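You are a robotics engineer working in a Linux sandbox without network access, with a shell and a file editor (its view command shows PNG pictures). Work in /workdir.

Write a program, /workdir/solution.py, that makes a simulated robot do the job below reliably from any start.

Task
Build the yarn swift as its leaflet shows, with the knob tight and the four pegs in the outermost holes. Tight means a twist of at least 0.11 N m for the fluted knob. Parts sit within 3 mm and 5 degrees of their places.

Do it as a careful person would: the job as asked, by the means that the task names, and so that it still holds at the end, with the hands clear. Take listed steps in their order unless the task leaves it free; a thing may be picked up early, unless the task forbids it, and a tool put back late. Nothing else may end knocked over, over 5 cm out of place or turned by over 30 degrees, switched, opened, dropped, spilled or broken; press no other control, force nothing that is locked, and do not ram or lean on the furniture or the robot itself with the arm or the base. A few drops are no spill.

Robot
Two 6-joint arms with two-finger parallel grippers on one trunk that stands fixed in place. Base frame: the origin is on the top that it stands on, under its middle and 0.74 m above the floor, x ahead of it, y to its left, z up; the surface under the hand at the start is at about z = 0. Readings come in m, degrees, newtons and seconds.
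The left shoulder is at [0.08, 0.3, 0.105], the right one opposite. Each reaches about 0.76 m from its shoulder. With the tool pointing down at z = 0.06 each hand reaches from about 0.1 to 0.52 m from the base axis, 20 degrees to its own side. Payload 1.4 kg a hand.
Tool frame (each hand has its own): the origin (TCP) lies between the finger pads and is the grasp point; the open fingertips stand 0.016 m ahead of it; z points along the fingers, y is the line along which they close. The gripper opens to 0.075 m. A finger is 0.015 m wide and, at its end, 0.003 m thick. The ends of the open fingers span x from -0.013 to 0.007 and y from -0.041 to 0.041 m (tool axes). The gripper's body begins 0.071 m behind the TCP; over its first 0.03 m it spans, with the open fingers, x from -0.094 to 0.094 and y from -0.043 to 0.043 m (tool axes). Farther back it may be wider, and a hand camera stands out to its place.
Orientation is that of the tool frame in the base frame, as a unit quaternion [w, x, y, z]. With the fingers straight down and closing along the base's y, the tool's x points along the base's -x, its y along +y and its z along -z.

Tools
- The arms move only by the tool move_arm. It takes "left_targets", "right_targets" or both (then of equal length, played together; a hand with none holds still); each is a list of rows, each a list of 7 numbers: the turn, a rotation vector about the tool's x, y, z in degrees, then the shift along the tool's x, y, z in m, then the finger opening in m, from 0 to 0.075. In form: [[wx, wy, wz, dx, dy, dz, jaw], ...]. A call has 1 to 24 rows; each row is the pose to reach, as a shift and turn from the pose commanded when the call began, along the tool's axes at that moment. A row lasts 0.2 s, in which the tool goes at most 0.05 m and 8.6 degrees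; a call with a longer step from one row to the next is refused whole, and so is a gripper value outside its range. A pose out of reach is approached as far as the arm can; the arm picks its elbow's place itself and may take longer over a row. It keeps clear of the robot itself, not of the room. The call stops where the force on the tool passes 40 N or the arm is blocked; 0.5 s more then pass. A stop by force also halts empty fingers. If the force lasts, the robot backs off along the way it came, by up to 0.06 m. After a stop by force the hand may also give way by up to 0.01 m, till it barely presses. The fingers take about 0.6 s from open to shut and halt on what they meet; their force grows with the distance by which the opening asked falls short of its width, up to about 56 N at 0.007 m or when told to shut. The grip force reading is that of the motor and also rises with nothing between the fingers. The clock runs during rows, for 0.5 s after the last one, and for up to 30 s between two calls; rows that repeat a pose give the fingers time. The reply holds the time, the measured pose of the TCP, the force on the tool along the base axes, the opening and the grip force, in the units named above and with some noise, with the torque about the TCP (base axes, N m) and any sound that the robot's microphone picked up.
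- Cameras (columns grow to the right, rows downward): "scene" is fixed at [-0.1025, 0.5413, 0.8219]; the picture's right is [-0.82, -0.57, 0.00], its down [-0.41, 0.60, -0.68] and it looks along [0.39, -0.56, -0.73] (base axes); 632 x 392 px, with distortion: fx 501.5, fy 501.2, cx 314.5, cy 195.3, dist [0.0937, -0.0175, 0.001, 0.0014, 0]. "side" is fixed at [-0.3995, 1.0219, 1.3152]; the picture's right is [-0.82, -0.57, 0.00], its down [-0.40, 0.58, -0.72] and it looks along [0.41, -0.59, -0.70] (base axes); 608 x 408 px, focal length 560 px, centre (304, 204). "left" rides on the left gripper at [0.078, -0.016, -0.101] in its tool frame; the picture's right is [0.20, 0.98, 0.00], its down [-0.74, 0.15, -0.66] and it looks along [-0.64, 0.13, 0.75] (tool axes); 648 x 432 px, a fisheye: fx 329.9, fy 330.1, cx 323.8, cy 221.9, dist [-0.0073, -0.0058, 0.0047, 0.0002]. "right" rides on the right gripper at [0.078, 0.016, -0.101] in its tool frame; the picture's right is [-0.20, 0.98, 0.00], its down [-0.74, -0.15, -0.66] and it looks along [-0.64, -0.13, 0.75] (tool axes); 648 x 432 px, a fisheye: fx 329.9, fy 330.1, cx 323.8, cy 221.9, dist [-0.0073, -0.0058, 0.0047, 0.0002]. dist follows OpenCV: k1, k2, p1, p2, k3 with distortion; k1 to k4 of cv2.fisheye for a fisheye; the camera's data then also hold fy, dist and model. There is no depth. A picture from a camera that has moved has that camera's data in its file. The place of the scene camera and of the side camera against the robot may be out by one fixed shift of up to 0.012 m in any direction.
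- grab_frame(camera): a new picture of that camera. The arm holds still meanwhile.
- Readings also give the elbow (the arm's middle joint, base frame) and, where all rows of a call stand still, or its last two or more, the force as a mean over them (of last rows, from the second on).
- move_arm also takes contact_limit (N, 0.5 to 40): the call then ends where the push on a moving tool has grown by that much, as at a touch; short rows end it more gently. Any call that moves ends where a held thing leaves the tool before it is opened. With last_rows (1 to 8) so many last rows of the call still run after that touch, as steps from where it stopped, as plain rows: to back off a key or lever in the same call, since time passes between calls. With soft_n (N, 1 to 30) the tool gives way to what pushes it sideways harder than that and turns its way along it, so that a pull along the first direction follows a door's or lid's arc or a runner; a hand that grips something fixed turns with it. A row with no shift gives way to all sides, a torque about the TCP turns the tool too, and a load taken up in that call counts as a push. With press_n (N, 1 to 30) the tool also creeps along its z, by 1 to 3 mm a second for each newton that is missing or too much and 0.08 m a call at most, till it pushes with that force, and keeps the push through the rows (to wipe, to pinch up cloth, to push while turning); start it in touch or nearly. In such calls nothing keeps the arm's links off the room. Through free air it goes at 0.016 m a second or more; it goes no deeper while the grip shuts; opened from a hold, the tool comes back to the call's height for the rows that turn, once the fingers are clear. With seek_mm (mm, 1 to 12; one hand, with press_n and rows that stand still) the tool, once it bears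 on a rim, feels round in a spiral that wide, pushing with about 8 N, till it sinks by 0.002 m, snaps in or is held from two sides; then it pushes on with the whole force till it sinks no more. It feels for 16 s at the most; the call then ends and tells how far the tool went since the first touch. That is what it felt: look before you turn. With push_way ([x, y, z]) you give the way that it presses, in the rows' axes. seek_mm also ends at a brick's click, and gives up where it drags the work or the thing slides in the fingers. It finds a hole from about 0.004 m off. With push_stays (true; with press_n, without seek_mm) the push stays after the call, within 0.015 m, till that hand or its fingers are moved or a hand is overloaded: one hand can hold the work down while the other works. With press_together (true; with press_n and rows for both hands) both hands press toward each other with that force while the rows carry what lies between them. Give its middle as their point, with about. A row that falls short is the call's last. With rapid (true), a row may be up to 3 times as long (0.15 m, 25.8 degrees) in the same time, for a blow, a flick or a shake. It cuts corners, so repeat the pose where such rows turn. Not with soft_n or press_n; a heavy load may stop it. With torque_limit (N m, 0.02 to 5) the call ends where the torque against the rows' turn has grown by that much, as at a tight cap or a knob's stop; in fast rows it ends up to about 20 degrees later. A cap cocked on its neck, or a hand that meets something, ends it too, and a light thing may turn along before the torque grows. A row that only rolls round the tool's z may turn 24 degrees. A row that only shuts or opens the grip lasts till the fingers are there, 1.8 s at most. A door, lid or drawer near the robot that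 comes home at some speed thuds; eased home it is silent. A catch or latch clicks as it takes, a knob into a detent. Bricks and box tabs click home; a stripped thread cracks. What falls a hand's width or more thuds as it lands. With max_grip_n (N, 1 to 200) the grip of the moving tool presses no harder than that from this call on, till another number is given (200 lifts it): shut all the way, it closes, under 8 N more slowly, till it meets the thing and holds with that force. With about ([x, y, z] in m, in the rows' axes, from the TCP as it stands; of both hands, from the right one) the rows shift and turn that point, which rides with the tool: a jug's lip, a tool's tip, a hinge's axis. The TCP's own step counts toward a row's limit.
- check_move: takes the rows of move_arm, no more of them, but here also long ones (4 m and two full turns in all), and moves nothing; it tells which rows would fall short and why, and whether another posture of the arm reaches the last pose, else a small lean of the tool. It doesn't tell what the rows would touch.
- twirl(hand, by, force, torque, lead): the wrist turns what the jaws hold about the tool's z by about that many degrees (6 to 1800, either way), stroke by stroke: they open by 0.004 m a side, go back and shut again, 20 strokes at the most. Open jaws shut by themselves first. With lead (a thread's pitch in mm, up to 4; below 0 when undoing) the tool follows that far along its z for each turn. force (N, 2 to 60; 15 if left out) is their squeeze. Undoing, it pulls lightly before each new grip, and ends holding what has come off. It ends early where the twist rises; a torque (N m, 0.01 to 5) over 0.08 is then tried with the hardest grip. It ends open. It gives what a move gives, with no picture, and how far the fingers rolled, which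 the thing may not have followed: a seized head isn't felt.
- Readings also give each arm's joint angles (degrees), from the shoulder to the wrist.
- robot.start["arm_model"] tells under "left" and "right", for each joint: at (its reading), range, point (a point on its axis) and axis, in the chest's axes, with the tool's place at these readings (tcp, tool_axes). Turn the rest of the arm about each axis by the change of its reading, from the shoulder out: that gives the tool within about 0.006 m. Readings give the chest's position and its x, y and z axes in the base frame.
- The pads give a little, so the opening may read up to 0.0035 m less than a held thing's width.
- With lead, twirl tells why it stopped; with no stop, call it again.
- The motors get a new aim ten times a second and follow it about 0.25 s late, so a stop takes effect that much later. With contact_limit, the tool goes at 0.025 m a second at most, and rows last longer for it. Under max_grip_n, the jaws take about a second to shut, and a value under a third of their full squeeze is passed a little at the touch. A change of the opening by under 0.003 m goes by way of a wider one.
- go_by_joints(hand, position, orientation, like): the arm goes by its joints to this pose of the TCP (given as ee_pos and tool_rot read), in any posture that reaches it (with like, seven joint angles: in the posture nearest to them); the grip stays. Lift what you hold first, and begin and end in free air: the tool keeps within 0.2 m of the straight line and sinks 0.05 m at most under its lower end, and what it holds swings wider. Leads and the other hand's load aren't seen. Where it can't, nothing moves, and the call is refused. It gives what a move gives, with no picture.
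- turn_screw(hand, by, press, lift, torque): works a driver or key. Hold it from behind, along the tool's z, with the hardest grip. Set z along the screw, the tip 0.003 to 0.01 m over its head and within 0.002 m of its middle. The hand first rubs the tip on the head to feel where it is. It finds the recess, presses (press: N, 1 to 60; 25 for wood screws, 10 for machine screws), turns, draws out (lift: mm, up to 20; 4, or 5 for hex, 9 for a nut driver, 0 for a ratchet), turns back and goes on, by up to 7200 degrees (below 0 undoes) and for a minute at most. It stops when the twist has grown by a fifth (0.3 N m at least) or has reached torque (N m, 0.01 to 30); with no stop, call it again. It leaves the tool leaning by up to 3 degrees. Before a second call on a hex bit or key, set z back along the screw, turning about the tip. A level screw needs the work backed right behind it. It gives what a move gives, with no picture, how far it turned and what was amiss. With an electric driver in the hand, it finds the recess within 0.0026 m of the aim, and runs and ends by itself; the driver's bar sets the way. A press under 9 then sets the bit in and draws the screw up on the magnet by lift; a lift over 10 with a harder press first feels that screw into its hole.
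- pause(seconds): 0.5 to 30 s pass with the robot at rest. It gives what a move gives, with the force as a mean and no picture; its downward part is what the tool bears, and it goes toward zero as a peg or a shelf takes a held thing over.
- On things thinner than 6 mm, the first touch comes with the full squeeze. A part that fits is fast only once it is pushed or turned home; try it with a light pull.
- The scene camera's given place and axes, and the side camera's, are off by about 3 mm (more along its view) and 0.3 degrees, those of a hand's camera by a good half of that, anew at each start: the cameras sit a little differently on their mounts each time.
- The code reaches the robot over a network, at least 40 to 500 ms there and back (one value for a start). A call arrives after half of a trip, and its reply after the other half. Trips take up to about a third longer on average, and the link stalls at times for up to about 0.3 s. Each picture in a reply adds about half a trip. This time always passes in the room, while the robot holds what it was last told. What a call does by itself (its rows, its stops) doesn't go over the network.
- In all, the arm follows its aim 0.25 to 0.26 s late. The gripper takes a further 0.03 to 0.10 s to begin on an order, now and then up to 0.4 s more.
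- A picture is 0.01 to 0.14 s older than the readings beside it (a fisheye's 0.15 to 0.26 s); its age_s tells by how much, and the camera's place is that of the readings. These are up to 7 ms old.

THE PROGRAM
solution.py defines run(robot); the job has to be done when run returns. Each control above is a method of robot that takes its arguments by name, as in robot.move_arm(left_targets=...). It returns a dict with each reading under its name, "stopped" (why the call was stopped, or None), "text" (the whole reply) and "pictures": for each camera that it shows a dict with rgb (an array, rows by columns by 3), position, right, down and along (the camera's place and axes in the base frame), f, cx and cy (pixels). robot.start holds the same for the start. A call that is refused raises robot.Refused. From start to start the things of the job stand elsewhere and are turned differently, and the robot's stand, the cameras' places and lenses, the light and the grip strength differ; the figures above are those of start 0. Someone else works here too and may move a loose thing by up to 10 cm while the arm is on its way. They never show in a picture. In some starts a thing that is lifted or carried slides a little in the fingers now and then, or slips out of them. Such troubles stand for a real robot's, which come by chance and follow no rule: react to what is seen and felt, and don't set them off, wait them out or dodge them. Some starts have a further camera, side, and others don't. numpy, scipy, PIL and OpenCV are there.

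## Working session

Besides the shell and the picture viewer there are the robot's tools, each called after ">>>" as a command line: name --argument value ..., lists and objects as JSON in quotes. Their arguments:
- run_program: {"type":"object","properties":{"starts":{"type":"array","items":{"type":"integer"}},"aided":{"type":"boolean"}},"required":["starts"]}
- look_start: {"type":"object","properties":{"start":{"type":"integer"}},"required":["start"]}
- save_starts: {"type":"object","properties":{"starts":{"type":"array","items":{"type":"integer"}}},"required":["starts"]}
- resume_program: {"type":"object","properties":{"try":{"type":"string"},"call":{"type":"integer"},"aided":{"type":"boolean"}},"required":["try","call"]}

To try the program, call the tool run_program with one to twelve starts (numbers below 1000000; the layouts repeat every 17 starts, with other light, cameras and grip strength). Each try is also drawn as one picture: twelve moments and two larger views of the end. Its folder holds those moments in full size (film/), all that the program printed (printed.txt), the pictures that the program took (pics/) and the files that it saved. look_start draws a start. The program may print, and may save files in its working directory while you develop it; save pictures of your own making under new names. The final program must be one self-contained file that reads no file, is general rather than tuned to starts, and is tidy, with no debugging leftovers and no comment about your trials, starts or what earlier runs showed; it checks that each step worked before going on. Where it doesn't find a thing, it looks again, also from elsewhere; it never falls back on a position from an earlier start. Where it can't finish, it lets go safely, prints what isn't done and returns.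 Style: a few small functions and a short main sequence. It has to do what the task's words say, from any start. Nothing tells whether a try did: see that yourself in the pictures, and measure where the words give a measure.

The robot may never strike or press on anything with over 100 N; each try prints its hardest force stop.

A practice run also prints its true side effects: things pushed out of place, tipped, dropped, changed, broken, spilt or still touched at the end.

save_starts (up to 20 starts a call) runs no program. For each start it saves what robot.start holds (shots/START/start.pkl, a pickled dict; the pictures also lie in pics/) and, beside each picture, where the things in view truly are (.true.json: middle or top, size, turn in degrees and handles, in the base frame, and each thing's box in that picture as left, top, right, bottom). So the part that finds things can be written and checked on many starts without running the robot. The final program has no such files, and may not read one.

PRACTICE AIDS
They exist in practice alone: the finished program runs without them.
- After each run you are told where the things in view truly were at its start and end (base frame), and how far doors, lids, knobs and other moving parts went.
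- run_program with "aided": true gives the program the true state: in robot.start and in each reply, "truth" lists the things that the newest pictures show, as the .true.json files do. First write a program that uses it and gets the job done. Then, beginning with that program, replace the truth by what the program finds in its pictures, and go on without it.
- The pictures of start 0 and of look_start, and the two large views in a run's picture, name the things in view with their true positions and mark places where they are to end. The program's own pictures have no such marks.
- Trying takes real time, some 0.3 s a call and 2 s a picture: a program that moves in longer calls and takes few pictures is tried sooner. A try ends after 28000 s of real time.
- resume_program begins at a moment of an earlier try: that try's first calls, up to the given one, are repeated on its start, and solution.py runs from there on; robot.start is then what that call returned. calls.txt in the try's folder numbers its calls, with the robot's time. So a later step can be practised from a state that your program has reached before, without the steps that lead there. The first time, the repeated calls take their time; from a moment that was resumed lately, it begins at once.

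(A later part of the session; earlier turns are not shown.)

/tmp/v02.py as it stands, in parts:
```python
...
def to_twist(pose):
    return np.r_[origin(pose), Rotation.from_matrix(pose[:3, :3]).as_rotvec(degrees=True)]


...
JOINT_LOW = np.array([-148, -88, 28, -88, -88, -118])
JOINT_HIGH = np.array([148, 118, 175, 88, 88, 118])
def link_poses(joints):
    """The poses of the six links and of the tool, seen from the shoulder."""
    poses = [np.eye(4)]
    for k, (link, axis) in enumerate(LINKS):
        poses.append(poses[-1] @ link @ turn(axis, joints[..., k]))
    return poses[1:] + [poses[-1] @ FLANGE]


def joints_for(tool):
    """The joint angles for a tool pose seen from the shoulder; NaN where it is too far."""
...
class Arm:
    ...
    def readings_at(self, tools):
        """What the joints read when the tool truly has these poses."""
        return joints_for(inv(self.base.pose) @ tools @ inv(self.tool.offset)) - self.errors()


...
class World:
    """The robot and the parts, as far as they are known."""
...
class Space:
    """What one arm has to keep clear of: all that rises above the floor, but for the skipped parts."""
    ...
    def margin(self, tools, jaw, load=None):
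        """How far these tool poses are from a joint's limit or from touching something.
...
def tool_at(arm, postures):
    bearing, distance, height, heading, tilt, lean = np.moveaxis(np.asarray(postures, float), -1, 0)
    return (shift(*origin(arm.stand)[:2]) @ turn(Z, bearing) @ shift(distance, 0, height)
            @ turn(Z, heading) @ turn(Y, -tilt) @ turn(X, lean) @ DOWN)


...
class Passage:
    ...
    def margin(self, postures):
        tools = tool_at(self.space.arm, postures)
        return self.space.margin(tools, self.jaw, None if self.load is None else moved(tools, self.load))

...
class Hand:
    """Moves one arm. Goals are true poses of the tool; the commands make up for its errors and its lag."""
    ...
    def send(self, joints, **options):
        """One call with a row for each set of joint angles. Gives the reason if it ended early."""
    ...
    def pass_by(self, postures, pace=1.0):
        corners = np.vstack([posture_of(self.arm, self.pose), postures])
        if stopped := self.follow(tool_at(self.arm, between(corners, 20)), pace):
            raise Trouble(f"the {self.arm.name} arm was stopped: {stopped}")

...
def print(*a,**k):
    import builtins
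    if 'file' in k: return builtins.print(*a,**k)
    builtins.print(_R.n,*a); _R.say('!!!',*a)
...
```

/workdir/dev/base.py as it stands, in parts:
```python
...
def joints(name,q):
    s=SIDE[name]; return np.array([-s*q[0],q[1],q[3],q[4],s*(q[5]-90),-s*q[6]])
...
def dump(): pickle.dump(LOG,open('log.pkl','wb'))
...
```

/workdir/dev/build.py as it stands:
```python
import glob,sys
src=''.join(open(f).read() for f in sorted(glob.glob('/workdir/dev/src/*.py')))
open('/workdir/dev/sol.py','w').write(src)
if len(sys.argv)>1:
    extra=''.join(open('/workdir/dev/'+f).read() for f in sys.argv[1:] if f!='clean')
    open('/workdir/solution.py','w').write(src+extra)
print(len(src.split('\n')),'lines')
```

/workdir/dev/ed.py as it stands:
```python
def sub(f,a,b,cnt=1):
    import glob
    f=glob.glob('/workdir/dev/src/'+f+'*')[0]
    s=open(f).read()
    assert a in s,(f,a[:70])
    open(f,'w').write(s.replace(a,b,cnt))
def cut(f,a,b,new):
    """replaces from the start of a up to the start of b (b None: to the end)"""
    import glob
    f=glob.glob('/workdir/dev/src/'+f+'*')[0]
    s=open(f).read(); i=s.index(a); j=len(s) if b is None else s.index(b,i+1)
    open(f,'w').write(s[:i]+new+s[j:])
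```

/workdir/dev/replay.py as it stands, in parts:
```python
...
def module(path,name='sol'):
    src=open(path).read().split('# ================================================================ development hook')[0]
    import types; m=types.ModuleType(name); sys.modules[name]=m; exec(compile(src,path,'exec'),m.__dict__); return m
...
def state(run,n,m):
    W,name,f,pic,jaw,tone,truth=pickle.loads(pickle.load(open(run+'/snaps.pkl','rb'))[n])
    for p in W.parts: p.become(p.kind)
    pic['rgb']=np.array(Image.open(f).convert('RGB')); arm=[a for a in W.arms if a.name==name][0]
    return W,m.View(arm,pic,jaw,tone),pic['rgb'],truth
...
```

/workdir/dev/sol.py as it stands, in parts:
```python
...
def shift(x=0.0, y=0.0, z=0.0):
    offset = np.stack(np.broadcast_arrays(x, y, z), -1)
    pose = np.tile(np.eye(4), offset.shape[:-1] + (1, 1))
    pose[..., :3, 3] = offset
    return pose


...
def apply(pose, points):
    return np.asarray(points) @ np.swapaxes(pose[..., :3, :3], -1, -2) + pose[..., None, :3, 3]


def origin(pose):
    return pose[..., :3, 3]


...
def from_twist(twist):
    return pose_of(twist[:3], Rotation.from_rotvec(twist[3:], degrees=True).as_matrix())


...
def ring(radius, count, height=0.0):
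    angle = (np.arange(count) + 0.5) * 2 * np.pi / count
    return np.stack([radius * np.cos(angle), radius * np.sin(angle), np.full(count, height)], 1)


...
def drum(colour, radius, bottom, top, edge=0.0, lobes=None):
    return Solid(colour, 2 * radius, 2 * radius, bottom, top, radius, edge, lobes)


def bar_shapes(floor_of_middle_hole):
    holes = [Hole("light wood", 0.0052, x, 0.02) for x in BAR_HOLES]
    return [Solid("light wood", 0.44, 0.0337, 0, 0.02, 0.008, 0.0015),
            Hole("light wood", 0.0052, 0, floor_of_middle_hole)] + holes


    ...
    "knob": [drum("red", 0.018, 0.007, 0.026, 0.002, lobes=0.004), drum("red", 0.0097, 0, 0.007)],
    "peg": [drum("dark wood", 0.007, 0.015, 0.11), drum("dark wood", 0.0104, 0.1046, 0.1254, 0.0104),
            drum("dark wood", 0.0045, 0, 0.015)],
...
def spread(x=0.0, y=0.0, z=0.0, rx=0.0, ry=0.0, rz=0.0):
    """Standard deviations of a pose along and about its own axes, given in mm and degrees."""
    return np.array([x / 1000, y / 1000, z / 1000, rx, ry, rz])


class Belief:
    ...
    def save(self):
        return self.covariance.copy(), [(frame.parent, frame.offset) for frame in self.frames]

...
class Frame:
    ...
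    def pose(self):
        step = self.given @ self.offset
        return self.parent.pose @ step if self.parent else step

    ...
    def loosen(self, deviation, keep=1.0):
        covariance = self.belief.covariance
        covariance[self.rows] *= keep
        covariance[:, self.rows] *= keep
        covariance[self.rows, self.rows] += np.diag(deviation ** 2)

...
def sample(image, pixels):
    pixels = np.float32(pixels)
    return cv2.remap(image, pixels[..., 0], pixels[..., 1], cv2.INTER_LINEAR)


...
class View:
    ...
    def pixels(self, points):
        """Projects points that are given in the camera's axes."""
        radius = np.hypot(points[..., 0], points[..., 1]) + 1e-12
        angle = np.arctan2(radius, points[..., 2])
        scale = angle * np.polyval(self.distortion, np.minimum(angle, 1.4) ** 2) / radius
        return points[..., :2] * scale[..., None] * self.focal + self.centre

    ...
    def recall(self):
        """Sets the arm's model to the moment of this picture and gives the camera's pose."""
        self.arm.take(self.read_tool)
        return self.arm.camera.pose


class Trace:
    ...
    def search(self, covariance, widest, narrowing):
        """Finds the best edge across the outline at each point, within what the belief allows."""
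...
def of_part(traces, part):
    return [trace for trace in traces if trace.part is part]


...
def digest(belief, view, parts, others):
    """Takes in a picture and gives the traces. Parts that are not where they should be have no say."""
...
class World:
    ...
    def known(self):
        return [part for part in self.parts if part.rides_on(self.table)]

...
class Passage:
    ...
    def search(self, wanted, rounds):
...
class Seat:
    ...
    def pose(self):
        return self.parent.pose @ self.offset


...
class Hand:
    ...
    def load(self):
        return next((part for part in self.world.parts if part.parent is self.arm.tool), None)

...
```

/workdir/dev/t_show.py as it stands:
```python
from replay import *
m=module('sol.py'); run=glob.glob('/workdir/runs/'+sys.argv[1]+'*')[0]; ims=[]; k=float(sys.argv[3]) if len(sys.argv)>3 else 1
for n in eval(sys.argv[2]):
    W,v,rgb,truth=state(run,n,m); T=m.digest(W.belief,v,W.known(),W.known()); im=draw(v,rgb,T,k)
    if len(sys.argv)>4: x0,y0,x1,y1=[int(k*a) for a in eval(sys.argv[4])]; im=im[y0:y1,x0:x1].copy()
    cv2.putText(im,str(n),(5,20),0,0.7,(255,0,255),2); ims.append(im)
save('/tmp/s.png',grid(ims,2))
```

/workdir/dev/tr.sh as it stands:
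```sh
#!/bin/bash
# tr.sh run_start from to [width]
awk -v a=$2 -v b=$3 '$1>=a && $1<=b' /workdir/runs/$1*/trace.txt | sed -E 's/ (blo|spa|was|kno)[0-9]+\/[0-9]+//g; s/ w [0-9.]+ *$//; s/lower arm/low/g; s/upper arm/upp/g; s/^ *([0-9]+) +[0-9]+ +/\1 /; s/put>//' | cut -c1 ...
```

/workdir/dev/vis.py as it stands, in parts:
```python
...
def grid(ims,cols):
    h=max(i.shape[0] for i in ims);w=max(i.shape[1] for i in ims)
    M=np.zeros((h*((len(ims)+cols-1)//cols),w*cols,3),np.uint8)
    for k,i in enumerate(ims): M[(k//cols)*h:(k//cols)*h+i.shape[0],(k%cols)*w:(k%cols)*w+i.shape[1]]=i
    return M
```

View /tmp/a.png

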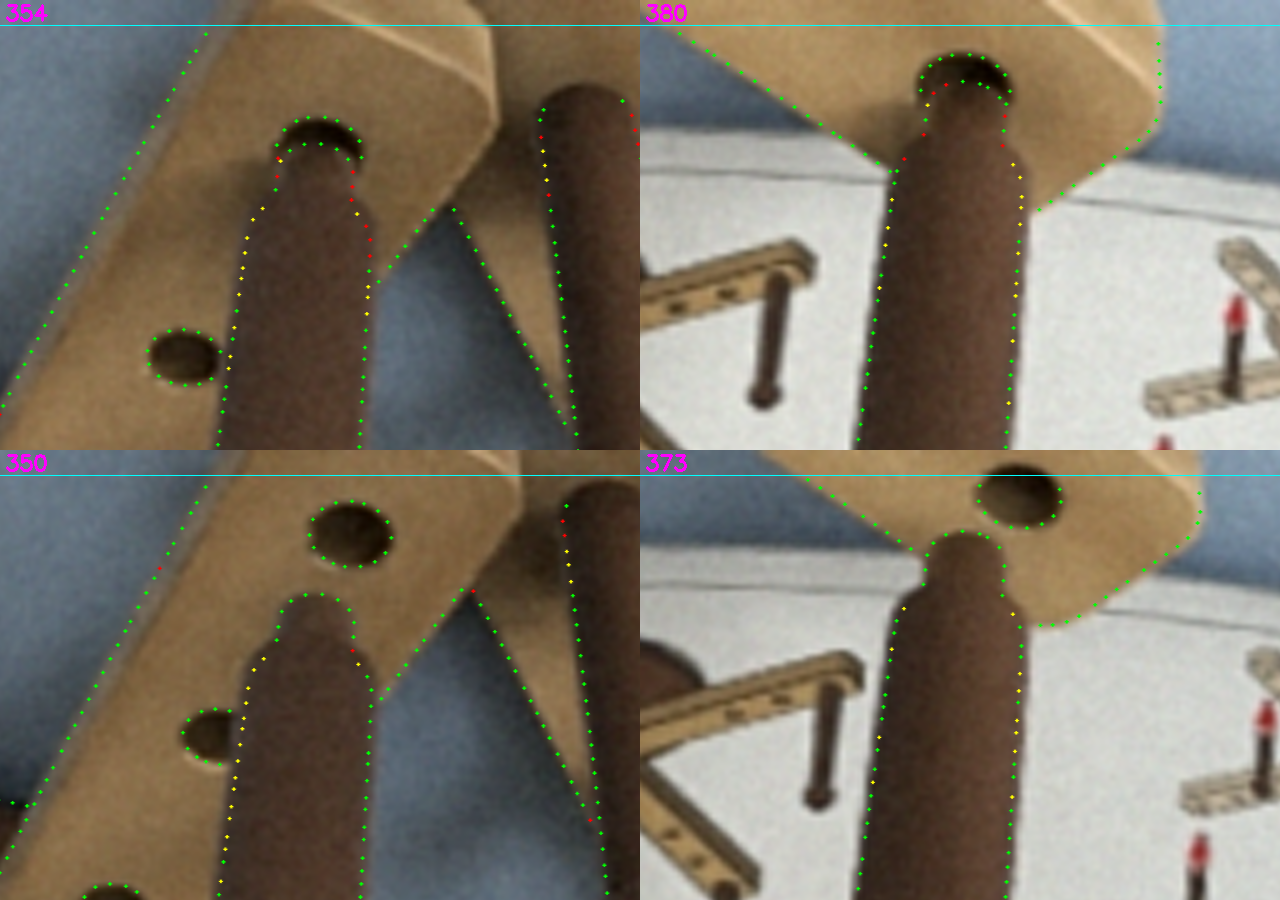

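View /tmp/s.png

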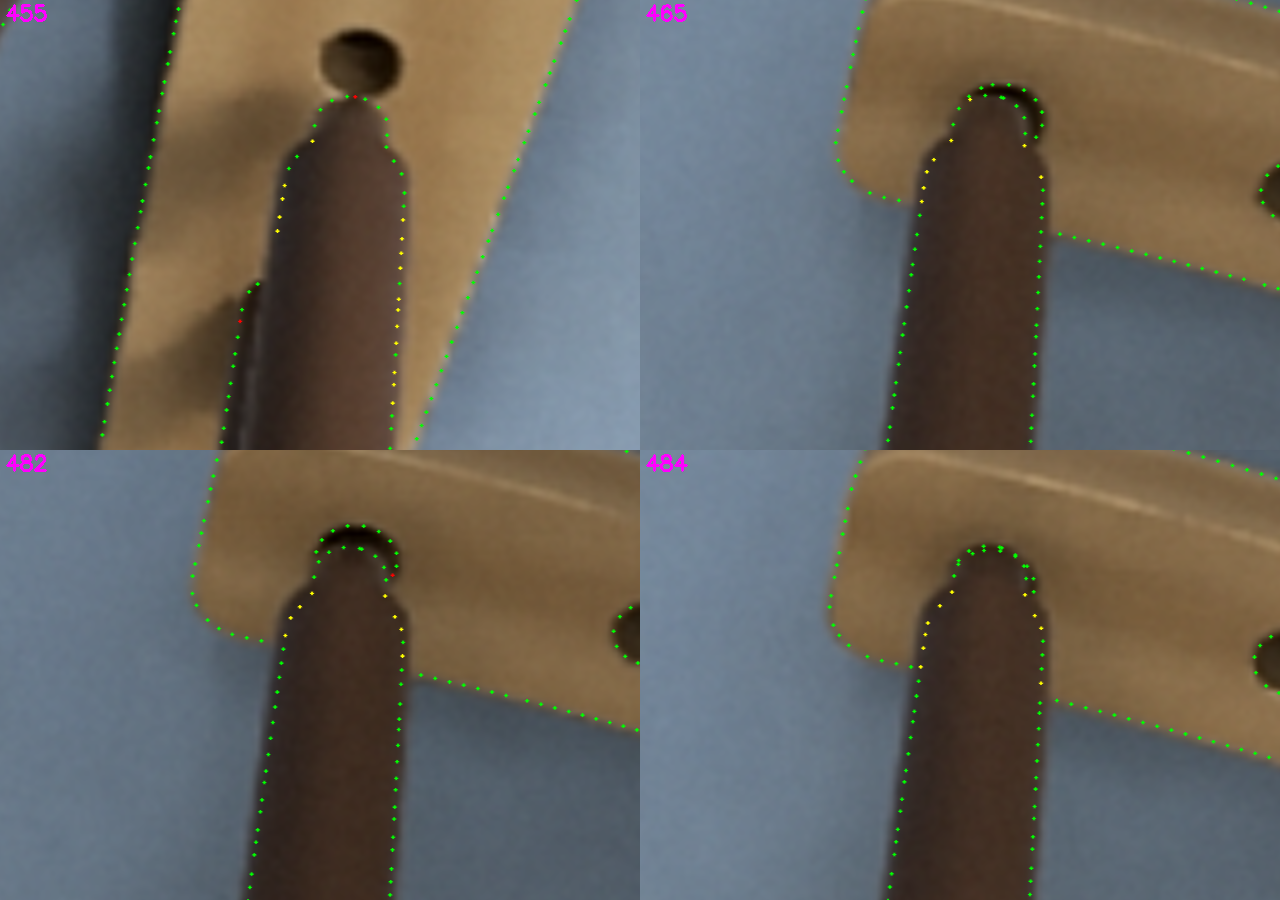

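```bash
cd /workdir/dev; export OMP_NUM_THREADS=1 OPENBLAS_NUM_THREADS=1; cat > t_peg.py <<'E'
from replay import *
m=module('sol.py'); rows=[]; sheets=[]
for run in ('020_start37','020_start38'):
    run='/workdir/runs/'+run; S=pickle.load(open(run+'/snaps.pkl','rb'))
    for n in sorted(S)[30:]:
        W,v,rgb,truth=state(run,n,m); cam=v.recall()
        near=[p for p in W.pegs if np.linalg.norm(m.origin(p.pose@m.shift(z=0.06))-m.origin(cam))<0.24]
        if not near or (n>420 and '37' in run) or n>470: continue
        if len(rows)==0: print([t for t in truth if 'peg' in t['name']][:1])
        m.digest(W.belief,v,W.known(),W.known()); cam=v.arm.camera.pose
        for p in near:
            eye=m.origin(m.inv(p.pose)@cam); side=np.cross([0,0,1],eye); side/=np.linalg.norm(side)
            zs=np.arange(0.018,0.11,0.004); us=np.arange(-0.013,0.0131,0.0001)
            P=zs[:,None,None]*np.array([0,0,1.])+us[None,:,None]*side
            px=v.pixels(m.apply(m.inv(cam)@p.pose,P)); ok=m.sample(v.clear,px).min(1)>0.99
            T=m.sample(v.tones,px); lin=np.exp(T[...,2]); warm=T[...,0]+T[...,1]
            for z,t,w,l,o in zip(zs,T,warm,lin,ok):
                if not o or max(abs(w[:15]).max(),abs(w[-15:]).max())>0.2 or w[110:150].min()<0.4: continue
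                e=[]
                for half in (l[:130][::-1],l[131:]):
                    g=np.diff(half); k=35+np.argmax(g[35:110]); lo,hi=half[k-14],half[min(k+14,len(half)-1)]
                    e.append(np.interp((lo+hi)/2,np.maximum.accumulate(half[k-14:k+15]),np.arange(k-14,min(k+15,len(half))))/10+0.1)
                rows.append((z*1000,sum(e)/2,p.parent is v.arm.tool))
R=np.array(rows)
for z in np.unique(R[:,0]):
    s=R[:,0]==z; print('%.0f'%z,*['n %d r %.2f'%((s&(R[:,2]==h)).sum(),np.median(R[s&(R[:,2]==h),1])) for h in (0,1) if (s&(R[:,2]==h)).any()])
E
python t_peg.py 2>&1 | grep -v Warn
```

```text
[{'name': 'swift peg', 'centre': [0.235, 0.161, 0.072], 'size': [0.021, 0.021, 0.125], 'yaw': -76.0, 'tilt': 0, 'foot_top_z': [0.009, 0.134]}]
[{'name': 'swift peg', 'centre': [0.235, 0.161, 0.072], 'size': [0.021, 0.021, 0.125], 'yaw': -76.0, 'tilt': 0, 'foot_top_z': [0.009, 0.134]}]
[{'name': 'swift peg', 'centre': [0.235, 0.161, 0.072], 'size': [0.021, 0.021, 0.125], 'yaw': -76.0, 'tilt': 0, 'foot_top_z': [0.009, 0.134]}]
[{'name': 'swift peg', 'centre': [0.235, 0.161, 0.072], 'size': [0.021, 0.021, 0.125], 'yaw': -76.0, 'tilt': 0, 'foot_top_z': [0.009, 0.134]}]
[{'name': 'swift peg', 'centre': [0.235, 0.161, 0.072], 'size': [0.021, 0.021, 0.125], 'yaw': -76.0, 'tilt': 0, 'foot_top_z': [0.009, 0.134]}]
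[{'name': 'swift peg', 'centre': [0.235, 0.161, 0.072], 'size': [0.021, 0.021, 0.125], 'yaw': -76.0, 'tilt': 0, 'foot_top_z': [0.009, 0.134]}]
[{'name': 'swift peg', 'centre': [0.235, 0.161, 0.072], 'size': [0.021, 0.021, 0.125], 'yaw': -76.0, 'tilt': 0, 'foot_top_z': [0.009, 0.134]}]
[{'name': 'swift peg', 'centre': [0.235, 0.161, 0.072], 'size': [0.021, 0.021, 0.125], 'yaw': -76.0, 'tilt': 0, 'foot_top_z': [0.009, 0.134]}]
[{'name': 'swift peg', 'centre': [0.235, 0.161, 0.072], 'size': [0.021, 0.021, 0.125], 'yaw': -76.0, 'tilt': 0, 'foot_top_z': [0.009, 0.134]}]
[{'name': 'swift peg', 'centre': [0.235, 0.161, 0.072], 'size': [0.021, 0.021, 0.125], 'yaw': -76.0, 'tilt': 0, 'foot_top_z': [0.009, 0.134]}]
18 n 3 r 7.86
22 n 4 r 7.84
26 n 4 r 7.88
30 n 5 r 7.77
34 n 17 r 7.72 n 6 r 7.78
38 n 3 r 7.68 n 6 r 7.70
42 n 1 r 7.86 n 8 r 7.66
46 n 2 r 7.65 n 8 r 7.63
50 n 2 r 7.62 n 9 r 7.58
54 n 4 r 7.51 n 10 r 7.51
58 n 6 r 7.42 n 10 r 7.48
62 n 6 r 7.38 n 10 r 7.42
66 n 5 r 7.35 n 10 r 7.41
70 n 4 r 7.31 n 10 r 7.29
74 n 4 r 7.25 n 10 r 7.29
78 n 5 r 7.24 n 10 r 7.24
82 n 8 r 7.17 n 9 r 7.17
86 n 10 r 7.11 n 8 r 7.16
90 n 12 r 7.06 n 7 r 7.11
94 n 12 r 7.02 n 1 r 7.00
98 n 11 r 6.96
102 n 13 r 6.93
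106 n 14 r 7.78
```

```bash
cd /workdir/dev; export OMP_NUM_THREADS=1 OPENBLAS_NUM_THREADS=1; cat > t_peg2.py <<'E'
from replay import *
m=module('sol.py'); C=[]
for run in ('020_start37','020_start38'):
    run='/workdir/runs/'+run; S=pickle.load(open(run+'/snaps.pkl','rb'))
    for n in sorted(S)[13:]:
        if n>470: continue
        W,name,f,pic,jaw,tone,truth=pickle.loads(S[n]); arm=[a for a in W.arms if a.name==name][0]; cam=arm.camera.pose
        for k,p in enumerate(W.pegs):
            c=m.origin(p.pose@m.shift(z=0.115)); d=m.origin(cam)-c; q=m.apply(m.inv(cam),[c])[0]
            if p.parent is W.block and q[2]>0.75*np.linalg.norm(q) and abs(q[0])>0.25*q[2] and q[1]<0.3*q[2]: C.append((np.degrees(np.arcsin(d[2]/np.linalg.norm(d))),np.linalg.norm(d),run,n,k))
ims=[]
for lo,hi in ((-10,15),(15,25),(25,40),(40,60)):
    for el,d,run,n,k in sorted([c for c in C if lo<c[0]<hi],key=lambda c:c[1])[:4:2]:
        W,v,rgb,truth=state(run,n,m); m.digest(W.belief,v,W.known(),W.known()); cam=v.arm.camera.pose; p=W.pegs[k]
        eye=m.origin(m.inv(p.pose)@cam)-[0,0,0.115]; eye/=np.linalg.norm(eye); side=np.cross([0,0,1],eye); side/=np.linalg.norm(side); up=np.cross(eye,side)
        g=np.arange(-160,160)*1e-4; P=np.array([0,0,0.115])-g[:,None,None]*up+g[None,:,None]*side
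        px=np.float32(v.pixels(m.apply(m.inv(cam)@p.pose,P))); im=cv2.remap(rgb,px[...,0],px[...,1],cv2.INTER_CUBIC)
        im=np.uint8(255*(im/255.)**0.7); cv2.circle(im,(160,160),104,(0,255,0),1); cv2.putText(im,'el %.0f d %.0f'%(el,1000*d),(5,20),0,0.6,(255,0,255),2); ims.append(im)
save('/tmp/s.png',grid(ims,4))
E
python t_peg2.py 2>&1 | grep -v Warn
```

```text
(no output)
```

View /tmp/s.png

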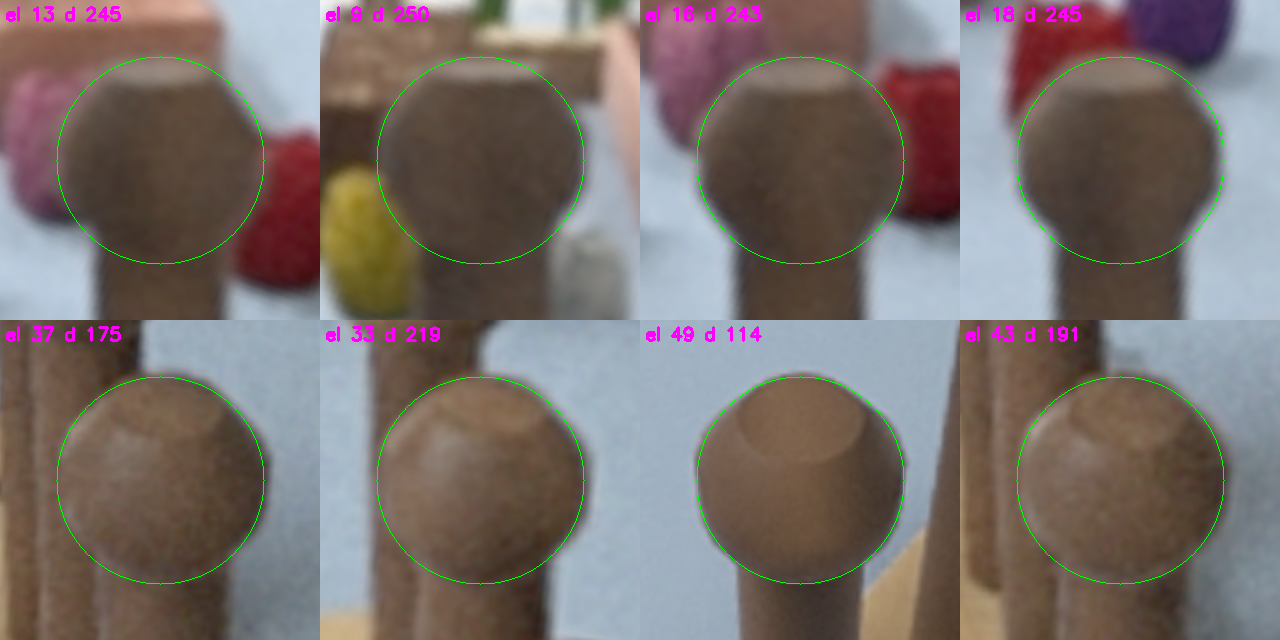

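```bash
cd /workdir/dev; export OMP_NUM_THREADS=1 OPENBLAS_NUM_THREADS=1; cat > /tmp/e.py <<'E'
import sys; sys.path.insert(0,'/workdir/dev')
from ed import *
sub('10','''def bar_shapes(''','''def turned(colour, *profile):
    """A convex piece from the lathe, given by pairs of radius and height in mm."""
    radii, heights = np.array(profile).T / 1000
    solid = drum(colour, radii.max(), heights.min(), heights.max(), np.ptp(radii))
    solid.vertices = np.vstack([ring(radius, 96, height) for radius, height in zip(radii, heights)])
    return solid


def bar_shapes(''')
cut('10','''    "peg": [drum(''',None,'''    "peg": [turned("dark wood", (8, 15), (6.8, 107)), turned("dark wood", (3.7, 0), (4.5, 1), (4.5, 15)),
            turned("dark wood", (6.8, 106), (10.5, 112.5), (10.5, 118), (6.3, 125))],
}
''')
E
python /tmp/e.py; python build.py; cat > t_peg3.py <<'E'
"""fits the profile of the peg"""
from replay import *
from scipy.optimize import minimize
m=module('sol.py'); D=[]
for run,last in (('020_start37',395),('020_start38',720)):
    run='/workdir/runs/'+run; S=pickle.load(open(run+'/snaps.pkl','rb'))
    for n in sorted(S)[30:]:
        if n>last: continue
        W,name,f,pic,jaw,tone,truth=pickle.loads(S[n]); arm=[a for a in W.arms if a.name==name][0]; cam=arm.camera.pose
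        held=[k for k,p in enumerate(W.pegs) if p.parent is arm.tool]
        near=[k for k,p in enumerate(W.pegs) if p.parent is W.block and np.linalg.norm(m.origin(p.pose@m.shift(z=0.115))-m.origin(cam))<0.17]
        if held or near: D.append((run,n,held,near))
print(len(D)); D=[d for d in D if not d[2]][:14]+[d for d in D if d[2]][::3][:22]; obs=[]
for run,n,held,near in D:
    W,v,rgb,truth=state(run,n,m)
    for k in held: W.pegs[k].loosen(m.spread(1,1,1,1,1,1))
    T=m.digest(W.belief,v,W.known(),W.known()); cam=v.arm.camera.pose
    for k in held or near:
        p=W.pegs[k]; O=[]
        for t in m.of_part(T,p):
            t.search(W.belief.covariance*0+0,4,1)
            s=t.found&(abs(t.misses)<2.5); O.append((p.shapes.index(t.shape),(t.pixels+t.normals*t.misses[:,None])[s],t.normals[s]))
        obs.append((v,m.inv(cam)@p.pose,bool(held),O))
def shapes(q): return [m.turned('d',(q[0],q[1]),(q[2],107)),m.turned('d',(q[3]-q[4],0),(q[3],q[5]),(q[3],15)),m.turned('d',(6.8,q[6]),(q[7],q[8]),(q[7],q[9]),(q[10],125))]
def res(q,o,tw):
    v,P,held,O=o; P=P@m.from_twist(np.r_[tw[:3]/1000,tw[3:5],0]); Sx=shapes(q); r=[]
    for k,px,nr in O:
        if len(px):
            u=np.float32(v.pixels(m.apply(P,Sx[k].vertices))); h=u[cv2.convexHull(u,returnPoints=False)[:,0]].astype(float)
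            r.append((px*nr).sum(1)-(h@nr.T).max(0))
    return np.concatenate(r+[tw[:5]/([1,1,1,1,1] if held else [.5,.5,.3,.5,.5])*0.3,tw[5:]/0.3*0.3])-np.r_[np.full(sum(map(len,r)),tw[5]),np.zeros(6)]
q=np.array([8,15,6.8,4.5,0.8,1,106,10.5,112.5,118,6.3]); TW=np.zeros((len(obs),6)); q0=q.copy()
for it in range(6):
    H=np.eye(11)*0.05; g=-0.05*(q-q0); back=[]; tot=[]
    for o,tw in zip(obs,TW):
        r=res(q,o,tw); w=1/np.sqrt(1+(r/0.5)**2); tot.append(r)
        A=np.array([(res(q+0.1*e,o,tw)-r)/0.1 for e in np.eye(11)]).T*w[:,None]; B=np.array([(res(q,o,tw+0.02*e)-r)/0.02 for e in np.eye(6)]).T*w[:,None]; r=r*w
        K=np.linalg.pinv(B); Ar=A-B@K@A; H+=Ar.T@Ar; g-=Ar.T@r; back.append((K,A,r))
    d=np.linalg.solve(H,g); q+=d
    for tw,(K,A,r) in zip(TW,back): tw-=K@(r+A@d)
    print(q.round(2),np.median(abs(np.concatenate(tot))).round(3))
print((0.4*np.sqrt(np.diag(np.linalg.inv(H)))).round(2),TW.mean(0))
E
python t_peg3.py 2>&1 | grep -v Warn
```

```text
1683 lines
119
[  8.02  15.15   6.89   4.86   0.8    1.12 106.54  10.45 112.9  118.23   6.14] 0.239
[  8.06  14.99   6.94   4.98   0.8    1.08 106.87  10.43 113.22 118.29   6.12] 0.136
[  8.09  14.9    6.98   5.05   0.8    1.08 108.06  10.37 113.43 118.41   6.12] 0.13
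[  8.12  14.78   7.     5.09   0.8    0.98 106.    10.17 114.02 118.72   6.17] 0.133
[  8.16  14.73   7.03   5.13   0.8    0.93 107.76   9.97 114.25 119.01   6.22] 0.135
[  8.2   14.73   7.05   5.17   0.8    0.92 108.72   9.89 114.54 119.08   6.25] 0.134
[0.03 0.23 0.02 0.05 1.79 0.27 0.26 0.05 0.17 0.08 0.05] [ 0.2031  0.0385  0.1648  0.5727 -0.0972 -0.5531]
```

```bash
cd /workdir/dev; export OMP_NUM_THREADS=1 OPENBLAS_NUM_THREADS=1; python - <<'E'
s=open('t_peg3.py').read()
s=s.replace("m.turned('d',(q[3]-q[4],0),(q[3],q[5]),(q[3],15))","m.turned('d',(q[4],0),(q[3],q[5]),(q[3],15))").replace("4.5,0.8,1,106","4.8,3.8,3,106")
s=s.replace("tw[5:]/0.3*0.3","tw[5:]/0.1*0.6").replace("(res(q+0.1*e,o,tw)-r)/0.1","(res(q+0.1*e,o,tw)-res(q-0.1*e,o,tw))/0.2").replace("range(6):\n    H","range(8):\n    H").replace("(6.8,q[6])","(q[2],q[6])")
s=s.replace("q+=d","d*=0.7; q+=d")
s+='''
ims=[]
for o,tw in [(o,tw) for o,tw in zip(obs,TW) if o[2]][::2][:8]:
    v,P,held,O=o; P=P@m.from_twist(np.r_[tw[:3]/1000,tw[3:5],0]); c=v.pixels(m.apply(P,[[0,0,0.008]]))[0]; x0,y0=int(c[0])-20,max(int(c[1])-20,0)
    im=cv2.resize(np.uint8(np.clip(np.exp(v.tones[y0:y0+40,x0:x0+40,2]*0.6)*200,0,255)),None,fx=8,fy=8,interpolation=cv2.INTER_CUBIC); im=np.dstack([im]*3)
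    for sh in shapes(q)[:2]:
        u=np.float32(v.pixels(m.apply(P,sh.vertices))); h=u[cv2.convexHull(u,returnPoints=False)[:,0]]; cv2.polylines(im,[np.int32((h-[x0,y0]+0.5)*8)],True,(0,255,0),1)
    ims.append(im)
save('/tmp/s.png',grid(ims,4))
'''
open('t_peg3.py','w').write(s)
E
python t_peg3.py 2>&1 | grep -v Warn
```

```text
119
[  7.97  15.1    6.82   4.85   4.11   2.31 106.77  10.4  113.   118.22   6.16] 0.24
[  7.95  15.1    6.82   4.89   4.21   2.1  107.01  10.36 113.28 118.27   6.09] 0.152
[  7.93  15.07   6.83   4.9    4.26   1.93 107.25  10.31 113.46 118.33   6.06] 0.141
[  7.91  15.     6.82   4.9    4.31   1.73 107.43  10.27 113.62 118.38   6.03] 0.139
[  7.9   14.98   6.81   4.9    4.31   1.62 107.61  10.22 113.8  118.45   6.02] 0.136
[  7.89  14.99   6.81   4.9    4.28   1.56 108.29  10.17 114.08 118.56   6.06] 0.136
[  7.87  15.07   6.8    4.89   4.2    1.57 106.69  10.17 114.35 118.59   6.11] 0.136
[  7.86  15.13   6.79   4.87   4.13   1.51 107.21  10.16 114.35 118.63   6.11] 0.135
[0.02 0.23 0.02 0.05 0.15 0.28 0.24 0.06 0.22 0.1  0.08] [0.8915 1.2497 0.1521 0.7425 0.0253 0.0045]
```

View /tmp/s.png

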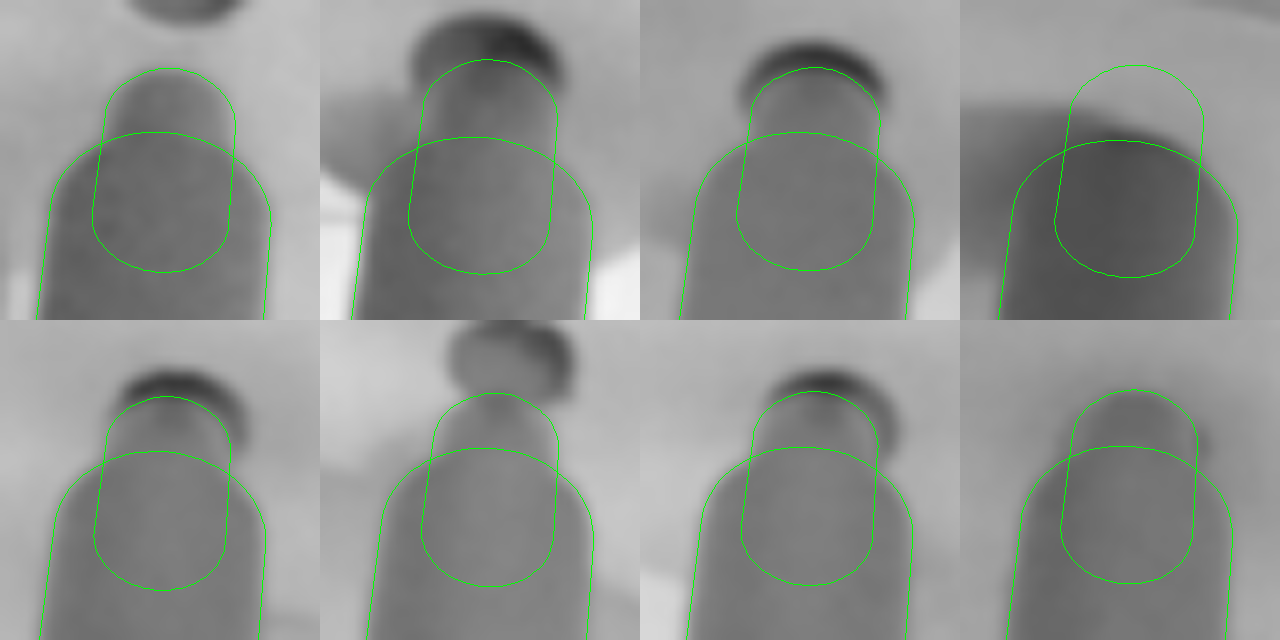

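```bash
cd /workdir/dev; export OMP_NUM_THREADS=1 OPENBLAS_NUM_THREADS=1; cat > /tmp/e.py <<'E'
import sys; sys.path.insert(0,'/workdir/dev')
from ed import *
cut('10','''    "peg": [turned(''',None,'''    "peg": [turned("dark wood", (7.95, 15), (6.8, 107)), turned("dark wood", (4.2, 0), (4.85, 1.5), (4.85, 15)),
            turned("dark wood", (6.8, 107), (10.4, 113.3), (10.4, 118.3), (6.1, 125))],
}
''')
E
python /tmp/e.py; python build.py; python replay.py ../runs/020_start48 versions/v02.py 72 2>&1 | tail -1; python t_show.py 020_start34 "[62,65]" 1.5 "(110,0,536,330)"; cp /tmp/s.png /tmp/a.png;  python t_show.py 020_start48 "[57,67]" 1.5 "(110,0,536,330)"; python -c "
import cv2,numpy as np
cv2.imwrite('/tmp/s.png',np.vstack([cv2.imread('/tmp/a.png'),cv2.imread('/tmp/s.png')]))"
```

```text
1683 lines
23
```

View /tmp/s.png

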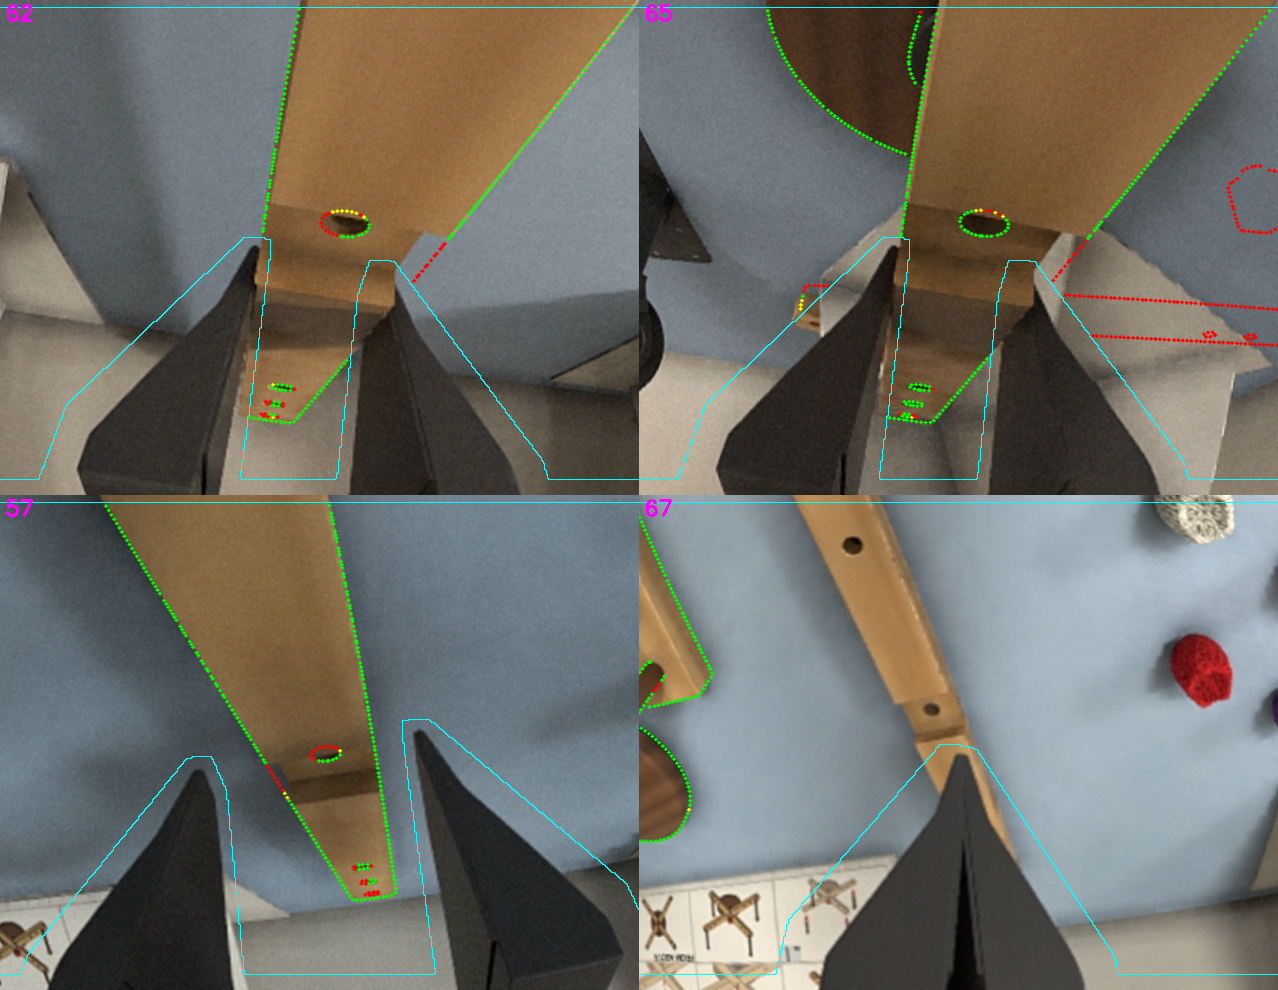

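```bash
cd /workdir/dev; for s in 35 43; do echo == $s; N=$(grep -n 'does not go down' ../runs/020_start$s/trace.txt | head -1 | cut -d: -f2 | awk '{print $1}'); ./tr.sh 020_start$s $((N-5)) $((N+16)) 260 | sed -E 's/ peg[0-9]+\/[0-9]+//g; s/ guess [0-9]+ [0-9.]+//' | grep -v 'settle\|recover\|travel'| cut -c1-220; done
```

```text
== 35
94 LOOK align foo100/40 low*88/84 upp100/53 inhand [34.0 0.3 13.7] off [0.2 0.3 44.5] low err [-1.0 -1.1 0.9] tilt 0.2/0 yaw 0.2 foot err [-0.0 -0.4 0.4] tilt 0.2/0
95 r lower 4 tcp [398.9 -339.2 98.7] lag [0.3 -0.1 -0.6 0.4 -0.5 0.1] miss [-0.5 0.3 0.1]
96 LOOK lower foo99/40 low*89/84 upp100/53 inhand [33.9 0.3 13.6] off [0.2 0.2 33.6] low err [-0.8 -1.2 1.1] tilt 0.3/0 yaw 0.2 foot err [-0.0 -0.5 0.5] tilt 0.2/0
97 r lower 4 tcp [399.1 -338.6 95.2] lag [-0.0 0.4 0.6 -0.9 -0.1 0.2] miss [-0.3 1.2 8.4]
97 !!! the low does not go down; trying again
98 === PUT low right [373.0 -358.5 48.5] posture [-6.68 0.34 0.07 42.74 6.04 0.26]
100 LOOK align foo100/40 low*85/84 upp100/53 inhand [33.9 0.3 13.7] off [3.1 1.6 58.0] low err [-0.5 -1.7 0.5] tilt 0.3/0 yaw 0.3 foot err [-0.3 -0.8 0.5] tilt 0.2/0
103 LOOK align foo100/40 low*89/84 upp100/53 inhand [34.0 0.3 13.7] off [0.2 -0.0 44.9] low err [-0.7 -1.7 0.5] tilt 0.3/0 yaw -0.2 foot err [-0.1 -0.7 0.5] tilt 0.2/0
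104 r lower 4 tcp [400.4 -340.1 98.5] lag [-0.0 -0.2 -0.6 0.9 -0.1 -0.0] miss [1.0 0.1 -0.1]
105 LOOK lower foo100/40 low*85/84 upp100/53 inhand [33.9 0.3 13.6] off [0.5 -1.2 32.7] low err [-0.7 -1.3 0.3] tilt 0.3/0 yaw -0.4 foot err [-0.0 -0.6 0.6] tilt 0.2/0
106 r lower 4 tcp [400.3 -340.6 95.3] lag [0.0 0.4 0.5 -0.4 0.0 -0.1] miss [0.9 -0.6 8.4]
106 !!! the low does not go down; trying again
107 === PUT low right [373.0 -358.6 48.6] posture [-6.72 0.34 0.07 42.64 5.99 0.39]
109 LOOK align foo100/40 low*85/84 upp100/53 inhand [34.0 0.3 13.7] off [0.8 -0.5 59.6] low err [-0.9 -1.6 0.2] tilt 0.2/0 yaw -0.4 foot err [-0.1 -0.6 0.6] tilt 0.2/0
111 LOOK align foo100/40 low*86/84 upp100/53 inhand [34.0 0.3 13.7] off [0.1 0.1 45.1] low err [-1.0 -1.5 0.8] tilt 0.6/1 yaw -0.4 foot err [-0.2 -0.6 0.6] tilt 0.2/0
112 r lower 4 tcp [399.4 -340.1 97.8] lag [0.1 -0.3 -0.6 0.7 -0.3 -0.0] miss [0.3 -0.4 -1.1]
113 LOOK lower foo100/40 low*87/84 upp100/53 inhand [33.8 0.2 13.6] off [0.6 -0.3 31.8] low err [-0.2 -1.6 0.5] tilt 0.4/0 yaw -0.0 foot err [-0.1 -0.7 0.7] tilt 0.2/0
== 43
91 LOOK align foo100/40 low*89/102 inhand [37.2 -0.2 4.1] off [0.1 1.2 46.5] low err [0.1 -3.0 -0.3] tilt 0.5/0 yaw -0.4 foot err [-0.3 -2.1 0.2] tilt 0.1/0
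92 l lower 4 tcp [375.5 232.1 98.7] lag [-0.1 -0.4 -0.1 -0.2 0.2 -0.3] miss [0.3 0.1 0.8]
93 LOOK lower foo100/40 low*90/102 inhand [37.2 -0.3 4.0] off [-0.1 0.7 33.6] low err [0.2 -2.5 -0.2] tilt 0.1/1 yaw -0.2 foot err [-0.3 -2.0 0.3] tilt 0.1/0
94 l lower 4 tcp [374.9 232.8 94.4] lag [-0.1 0.1 1.1 -1.8 0.1 -0.2] miss [-0.3 0.7 8.2]
94 !!! the low does not go down; trying again
95 === PUT low left [347.7 213.0 48.3] posture [-12.15 0.32 0.06 46.59 20.16 0.51]
97 LOOK align foo100/40 low*88/102 inhand [37.3 -0.3 4.0] off [-0.6 0.8 57.7] low err [0.2 -2.9 -0.0] tilt 0.1/0 yaw -0.3 foot err [0.1 -2.0 0.3] tilt 0.1/0
99 LOOK align foo100/40 low*86/102 inhand [37.2 -0.3 3.9] off [-0.3 0.7 46.8] low err [0.3 -2.6 0.1] tilt 0.1/0 yaw -0.2 foot err [-0.2 -1.8 0.4] tilt 0.1/0
100 l lower 4 tcp [376.1 231.8 100.3] lag [-0.1 -0.2 0.1 -0.4 0.3 0.1] miss [0.5 -0.3 2.4]
101 LOOK lower foo100/40 low*90/102 inhand [37.2 -0.3 3.8] off [-0.2 -0.3 35.1] low err [-0.0 -3.1 0.5] tilt 0.2/0 yaw -0.2 foot err [0.0 -1.7 0.4] tilt 0.1/0
102 l lower 4 tcp [375.9 232.3 88.3] lag [-0.1 -0.1 -0.1 -0.3 0.3 -0.1] miss [0.3 -0.1 2.1]
103 l lower 4 tcp [376.5 231.9 75.9] lag [-0.0 -0.3 -0.1 -0.2 0.2 0.0] miss [0.8 -0.6 1.4]
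104 l lower 4 tcp [376.1 232.0 64.8] lag [-0.1 -0.1 -0.2 -0.2 0.3 -0.0] miss [0.5 -0.5 2.0]
105 l put 3 tcp [375.5 232.2 64.9] lag [-0.0 -0.2 -0.5 0.1 0.2 0.0] miss [-0.1 -0.3 0.1]
106 l set_jaw 3 tcp [377.3 231.8 67.7] lag [0.0 -0.2 0.2 -0.3 0.1 0.1] miss [1.7 -0.7 2.8]
107 l rise 7 tcp [377.2 232.1 123.6] lag [-0.0 -0.2 -0.2 0.1 -0.1 0.1] miss [-0.4 0.5 -2.1]
108 LOOK check_seat foo100/40 low89/84 low err [0.8 -2.6 -0.5] tilt 0.5/0 yaw -0.2 foot err [0.2 -1.9 0.4] tilt 0.1/0
108 === PICK upp left [256.7 -140.3 -0.1] posture [-63.24 0.50 0.02 44.98 19.82 -0.03]
110 LOOK pick upp94/97 upp err [1.6 -2.1 -0.0] tilt 0.2/0 yaw -0.2
```

```bash
cd /workdir/dev; cat > exp_step.py <<'E'


def run(robot):
    import pickle
    world = World(robot.start); hand = Hand(robot, world, world.arms[0]); arm = hand.arm; out = []
    hand.jaw = 0.0
    def note(tag):
        out.append((tag, hand.command.copy(), arm.joints.copy(), origin(link_poses(hand.command)[-1]), origin(link_poses(arm.joints)[-1])))
    for posture in ([-5, 0.45, 0.18, 9, 30, 0], [-20, 0.25, 0.18, 25, 20, 0]):
        goal = tool_at(arm, posture)
        for rows in (2, 12, 0):
            hand.pass_by([np.add(posture, [5, -0.03, 0.03, 0, 0, 0])]); hand.pass_by([posture]); note('arrive')
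            for k in range(15):
                if rows: hand.send(np.tile(hand.command, (rows, 1)))
                else: hand.send(arm.readings_at(shift(z=np.array([0.003, 0.003, 0, 0])) @ goal))
                note('h')
    pickle.dump(out, open('steps.pkl', 'wb'))
    hand.jaw = 0.06; hand.pass_by([[-20, 0.25, 0.22, 0, 10, 0]])
    rng = np.random.default_rng(0); res = []
    while len(res) < 900:
        near_trunk = len(res) % 3 == 2
        p = np.array([rng.uniform(-100, -60), rng.uniform(0.15, 0.34), 0, 0, 0, 0] if near_trunk else [rng.uniform(-80, 40), rng.uniform(0.08, 0.19), 0, 0, 0, 0])
        p[2:] = rng.uniform([0.018, -110, -20, -3], [0.22, 110, 32, 3])
        j = joints_for(inv(arm.stand) @ tool_at(arm, p))
        if np.isnan(j).any() or (j < JOINT_LOW).any() or (j > JOINT_HIGH).any(): continue
        m = Space(world, arm).margin(tool_at(arm, p)[None], 0.06)[0]
        if m < -0.012 or (m > 0.0249 and rng.random() < 0.8): continue
        mid = p.copy(); mid[1] = 0.25 if not near_trunk else p[1]; mid[0] = p[0] + 30 * near_trunk
        steps = inv(link_poses(hand.command)[-1]) @ inv(arm.stand) @ tool_at(arm, [mid, p])
        r = robot.check_move(left_targets=[[*np.roll(to_twist(s), 3).tolist(), 0.06] for s in steps])
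        res.append((p, r['text']))
    pickle.dump((robot.start, res), open('probe.pkl', 'wb'))
E
python build.py exp_step.py
```

```text
1683 lines
```

>>> run_program --starts '[37]'

```text
start 37: the program ran to its end; ended at 331 s after 1003 calls; force stops 0; side effects: none; picture: runs/022_start37/film.png
truly, at the start (base frame, m): swift foot middle [0.346, 0.014, 0.045], turned 105.0 degrees; thick spacer middle [0.164, -0.011, 0.011], turned 8.0 degrees; nylon washer middle [0.156, 0.152, 0.004], turned -91.0 degrees; lower swift arm middle [0.5, 0.386, 0.01], turned -167.0 degrees; upper swift arm middle [0.356, -0.223, 0.01], turned -2.0 degrees; swift peg middle [0.235, 0.161, 0.072], turned -76.0 degrees; swift peg middle [0.279, 0.172, 0.072], turned -76.0 degrees; swift peg middle [0.323, 0.183, 0.072], turned -76.0 degrees; swift peg middle [0.366, 0.193, 0.072], turned -76.0 degrees; fluted knob middle [0.497, 0.27, 0.013], turned -127.0 degrees; peg block middle [0.301, 0.177, 0.012], turned -76.0 degrees; tulip bloom middle [0.4, 0.55, 0.02], turned -90.0 degrees; tulip bloom middle [0.3, 0.55, 0.02], turned -90.0 degrees; leaflet middle [0.644, 0.08, 0.133], turned -90.0 degrees; tulip bloom middle [0.35, 0.625, 0.02], turned -90.0 degrees; tulip bloom middle [0.45, 0.625, 0.02], turned -90.0 degrees
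truly, at the end (base frame, m): swift foot middle [0.346, 0.014, 0.045], turned 105.0 degrees; thick spacer middle [0.164, -0.011, 0.011], turned 8.0 degrees; nylon washer middle [0.156, 0.152, 0.004], turned -91.0 degrees; lower swift arm middle [0.5, 0.386, 0.01], turned -167.0 degrees; upper swift arm middle [0.356, -0.223, 0.01], turned -2.0 degrees; swift peg middle [0.235, 0.161, 0.072], turned -76.0 degrees; swift peg middle [0.279, 0.172, 0.072], turned -76.0 degrees; swift peg middle [0.323, 0.183, 0.072], turned -76.0 degrees; swift peg middle [0.366, 0.193, 0.072], turned -76.0 degrees; fluted knob middle [0.497, 0.27, 0.013], turned -127.0 degrees; peg block middle [0.301, 0.177, 0.012], turned -76.0 degrees; leaflet middle [0.644, 0.08, 0.133], turned -90.0 degrees; tulip bloom middle [0.3, 0.55, 0.02], turned -90.0 degrees; tulip bloom middle [0.4, 0.55, 0.02], turned -90.0 degrees
```

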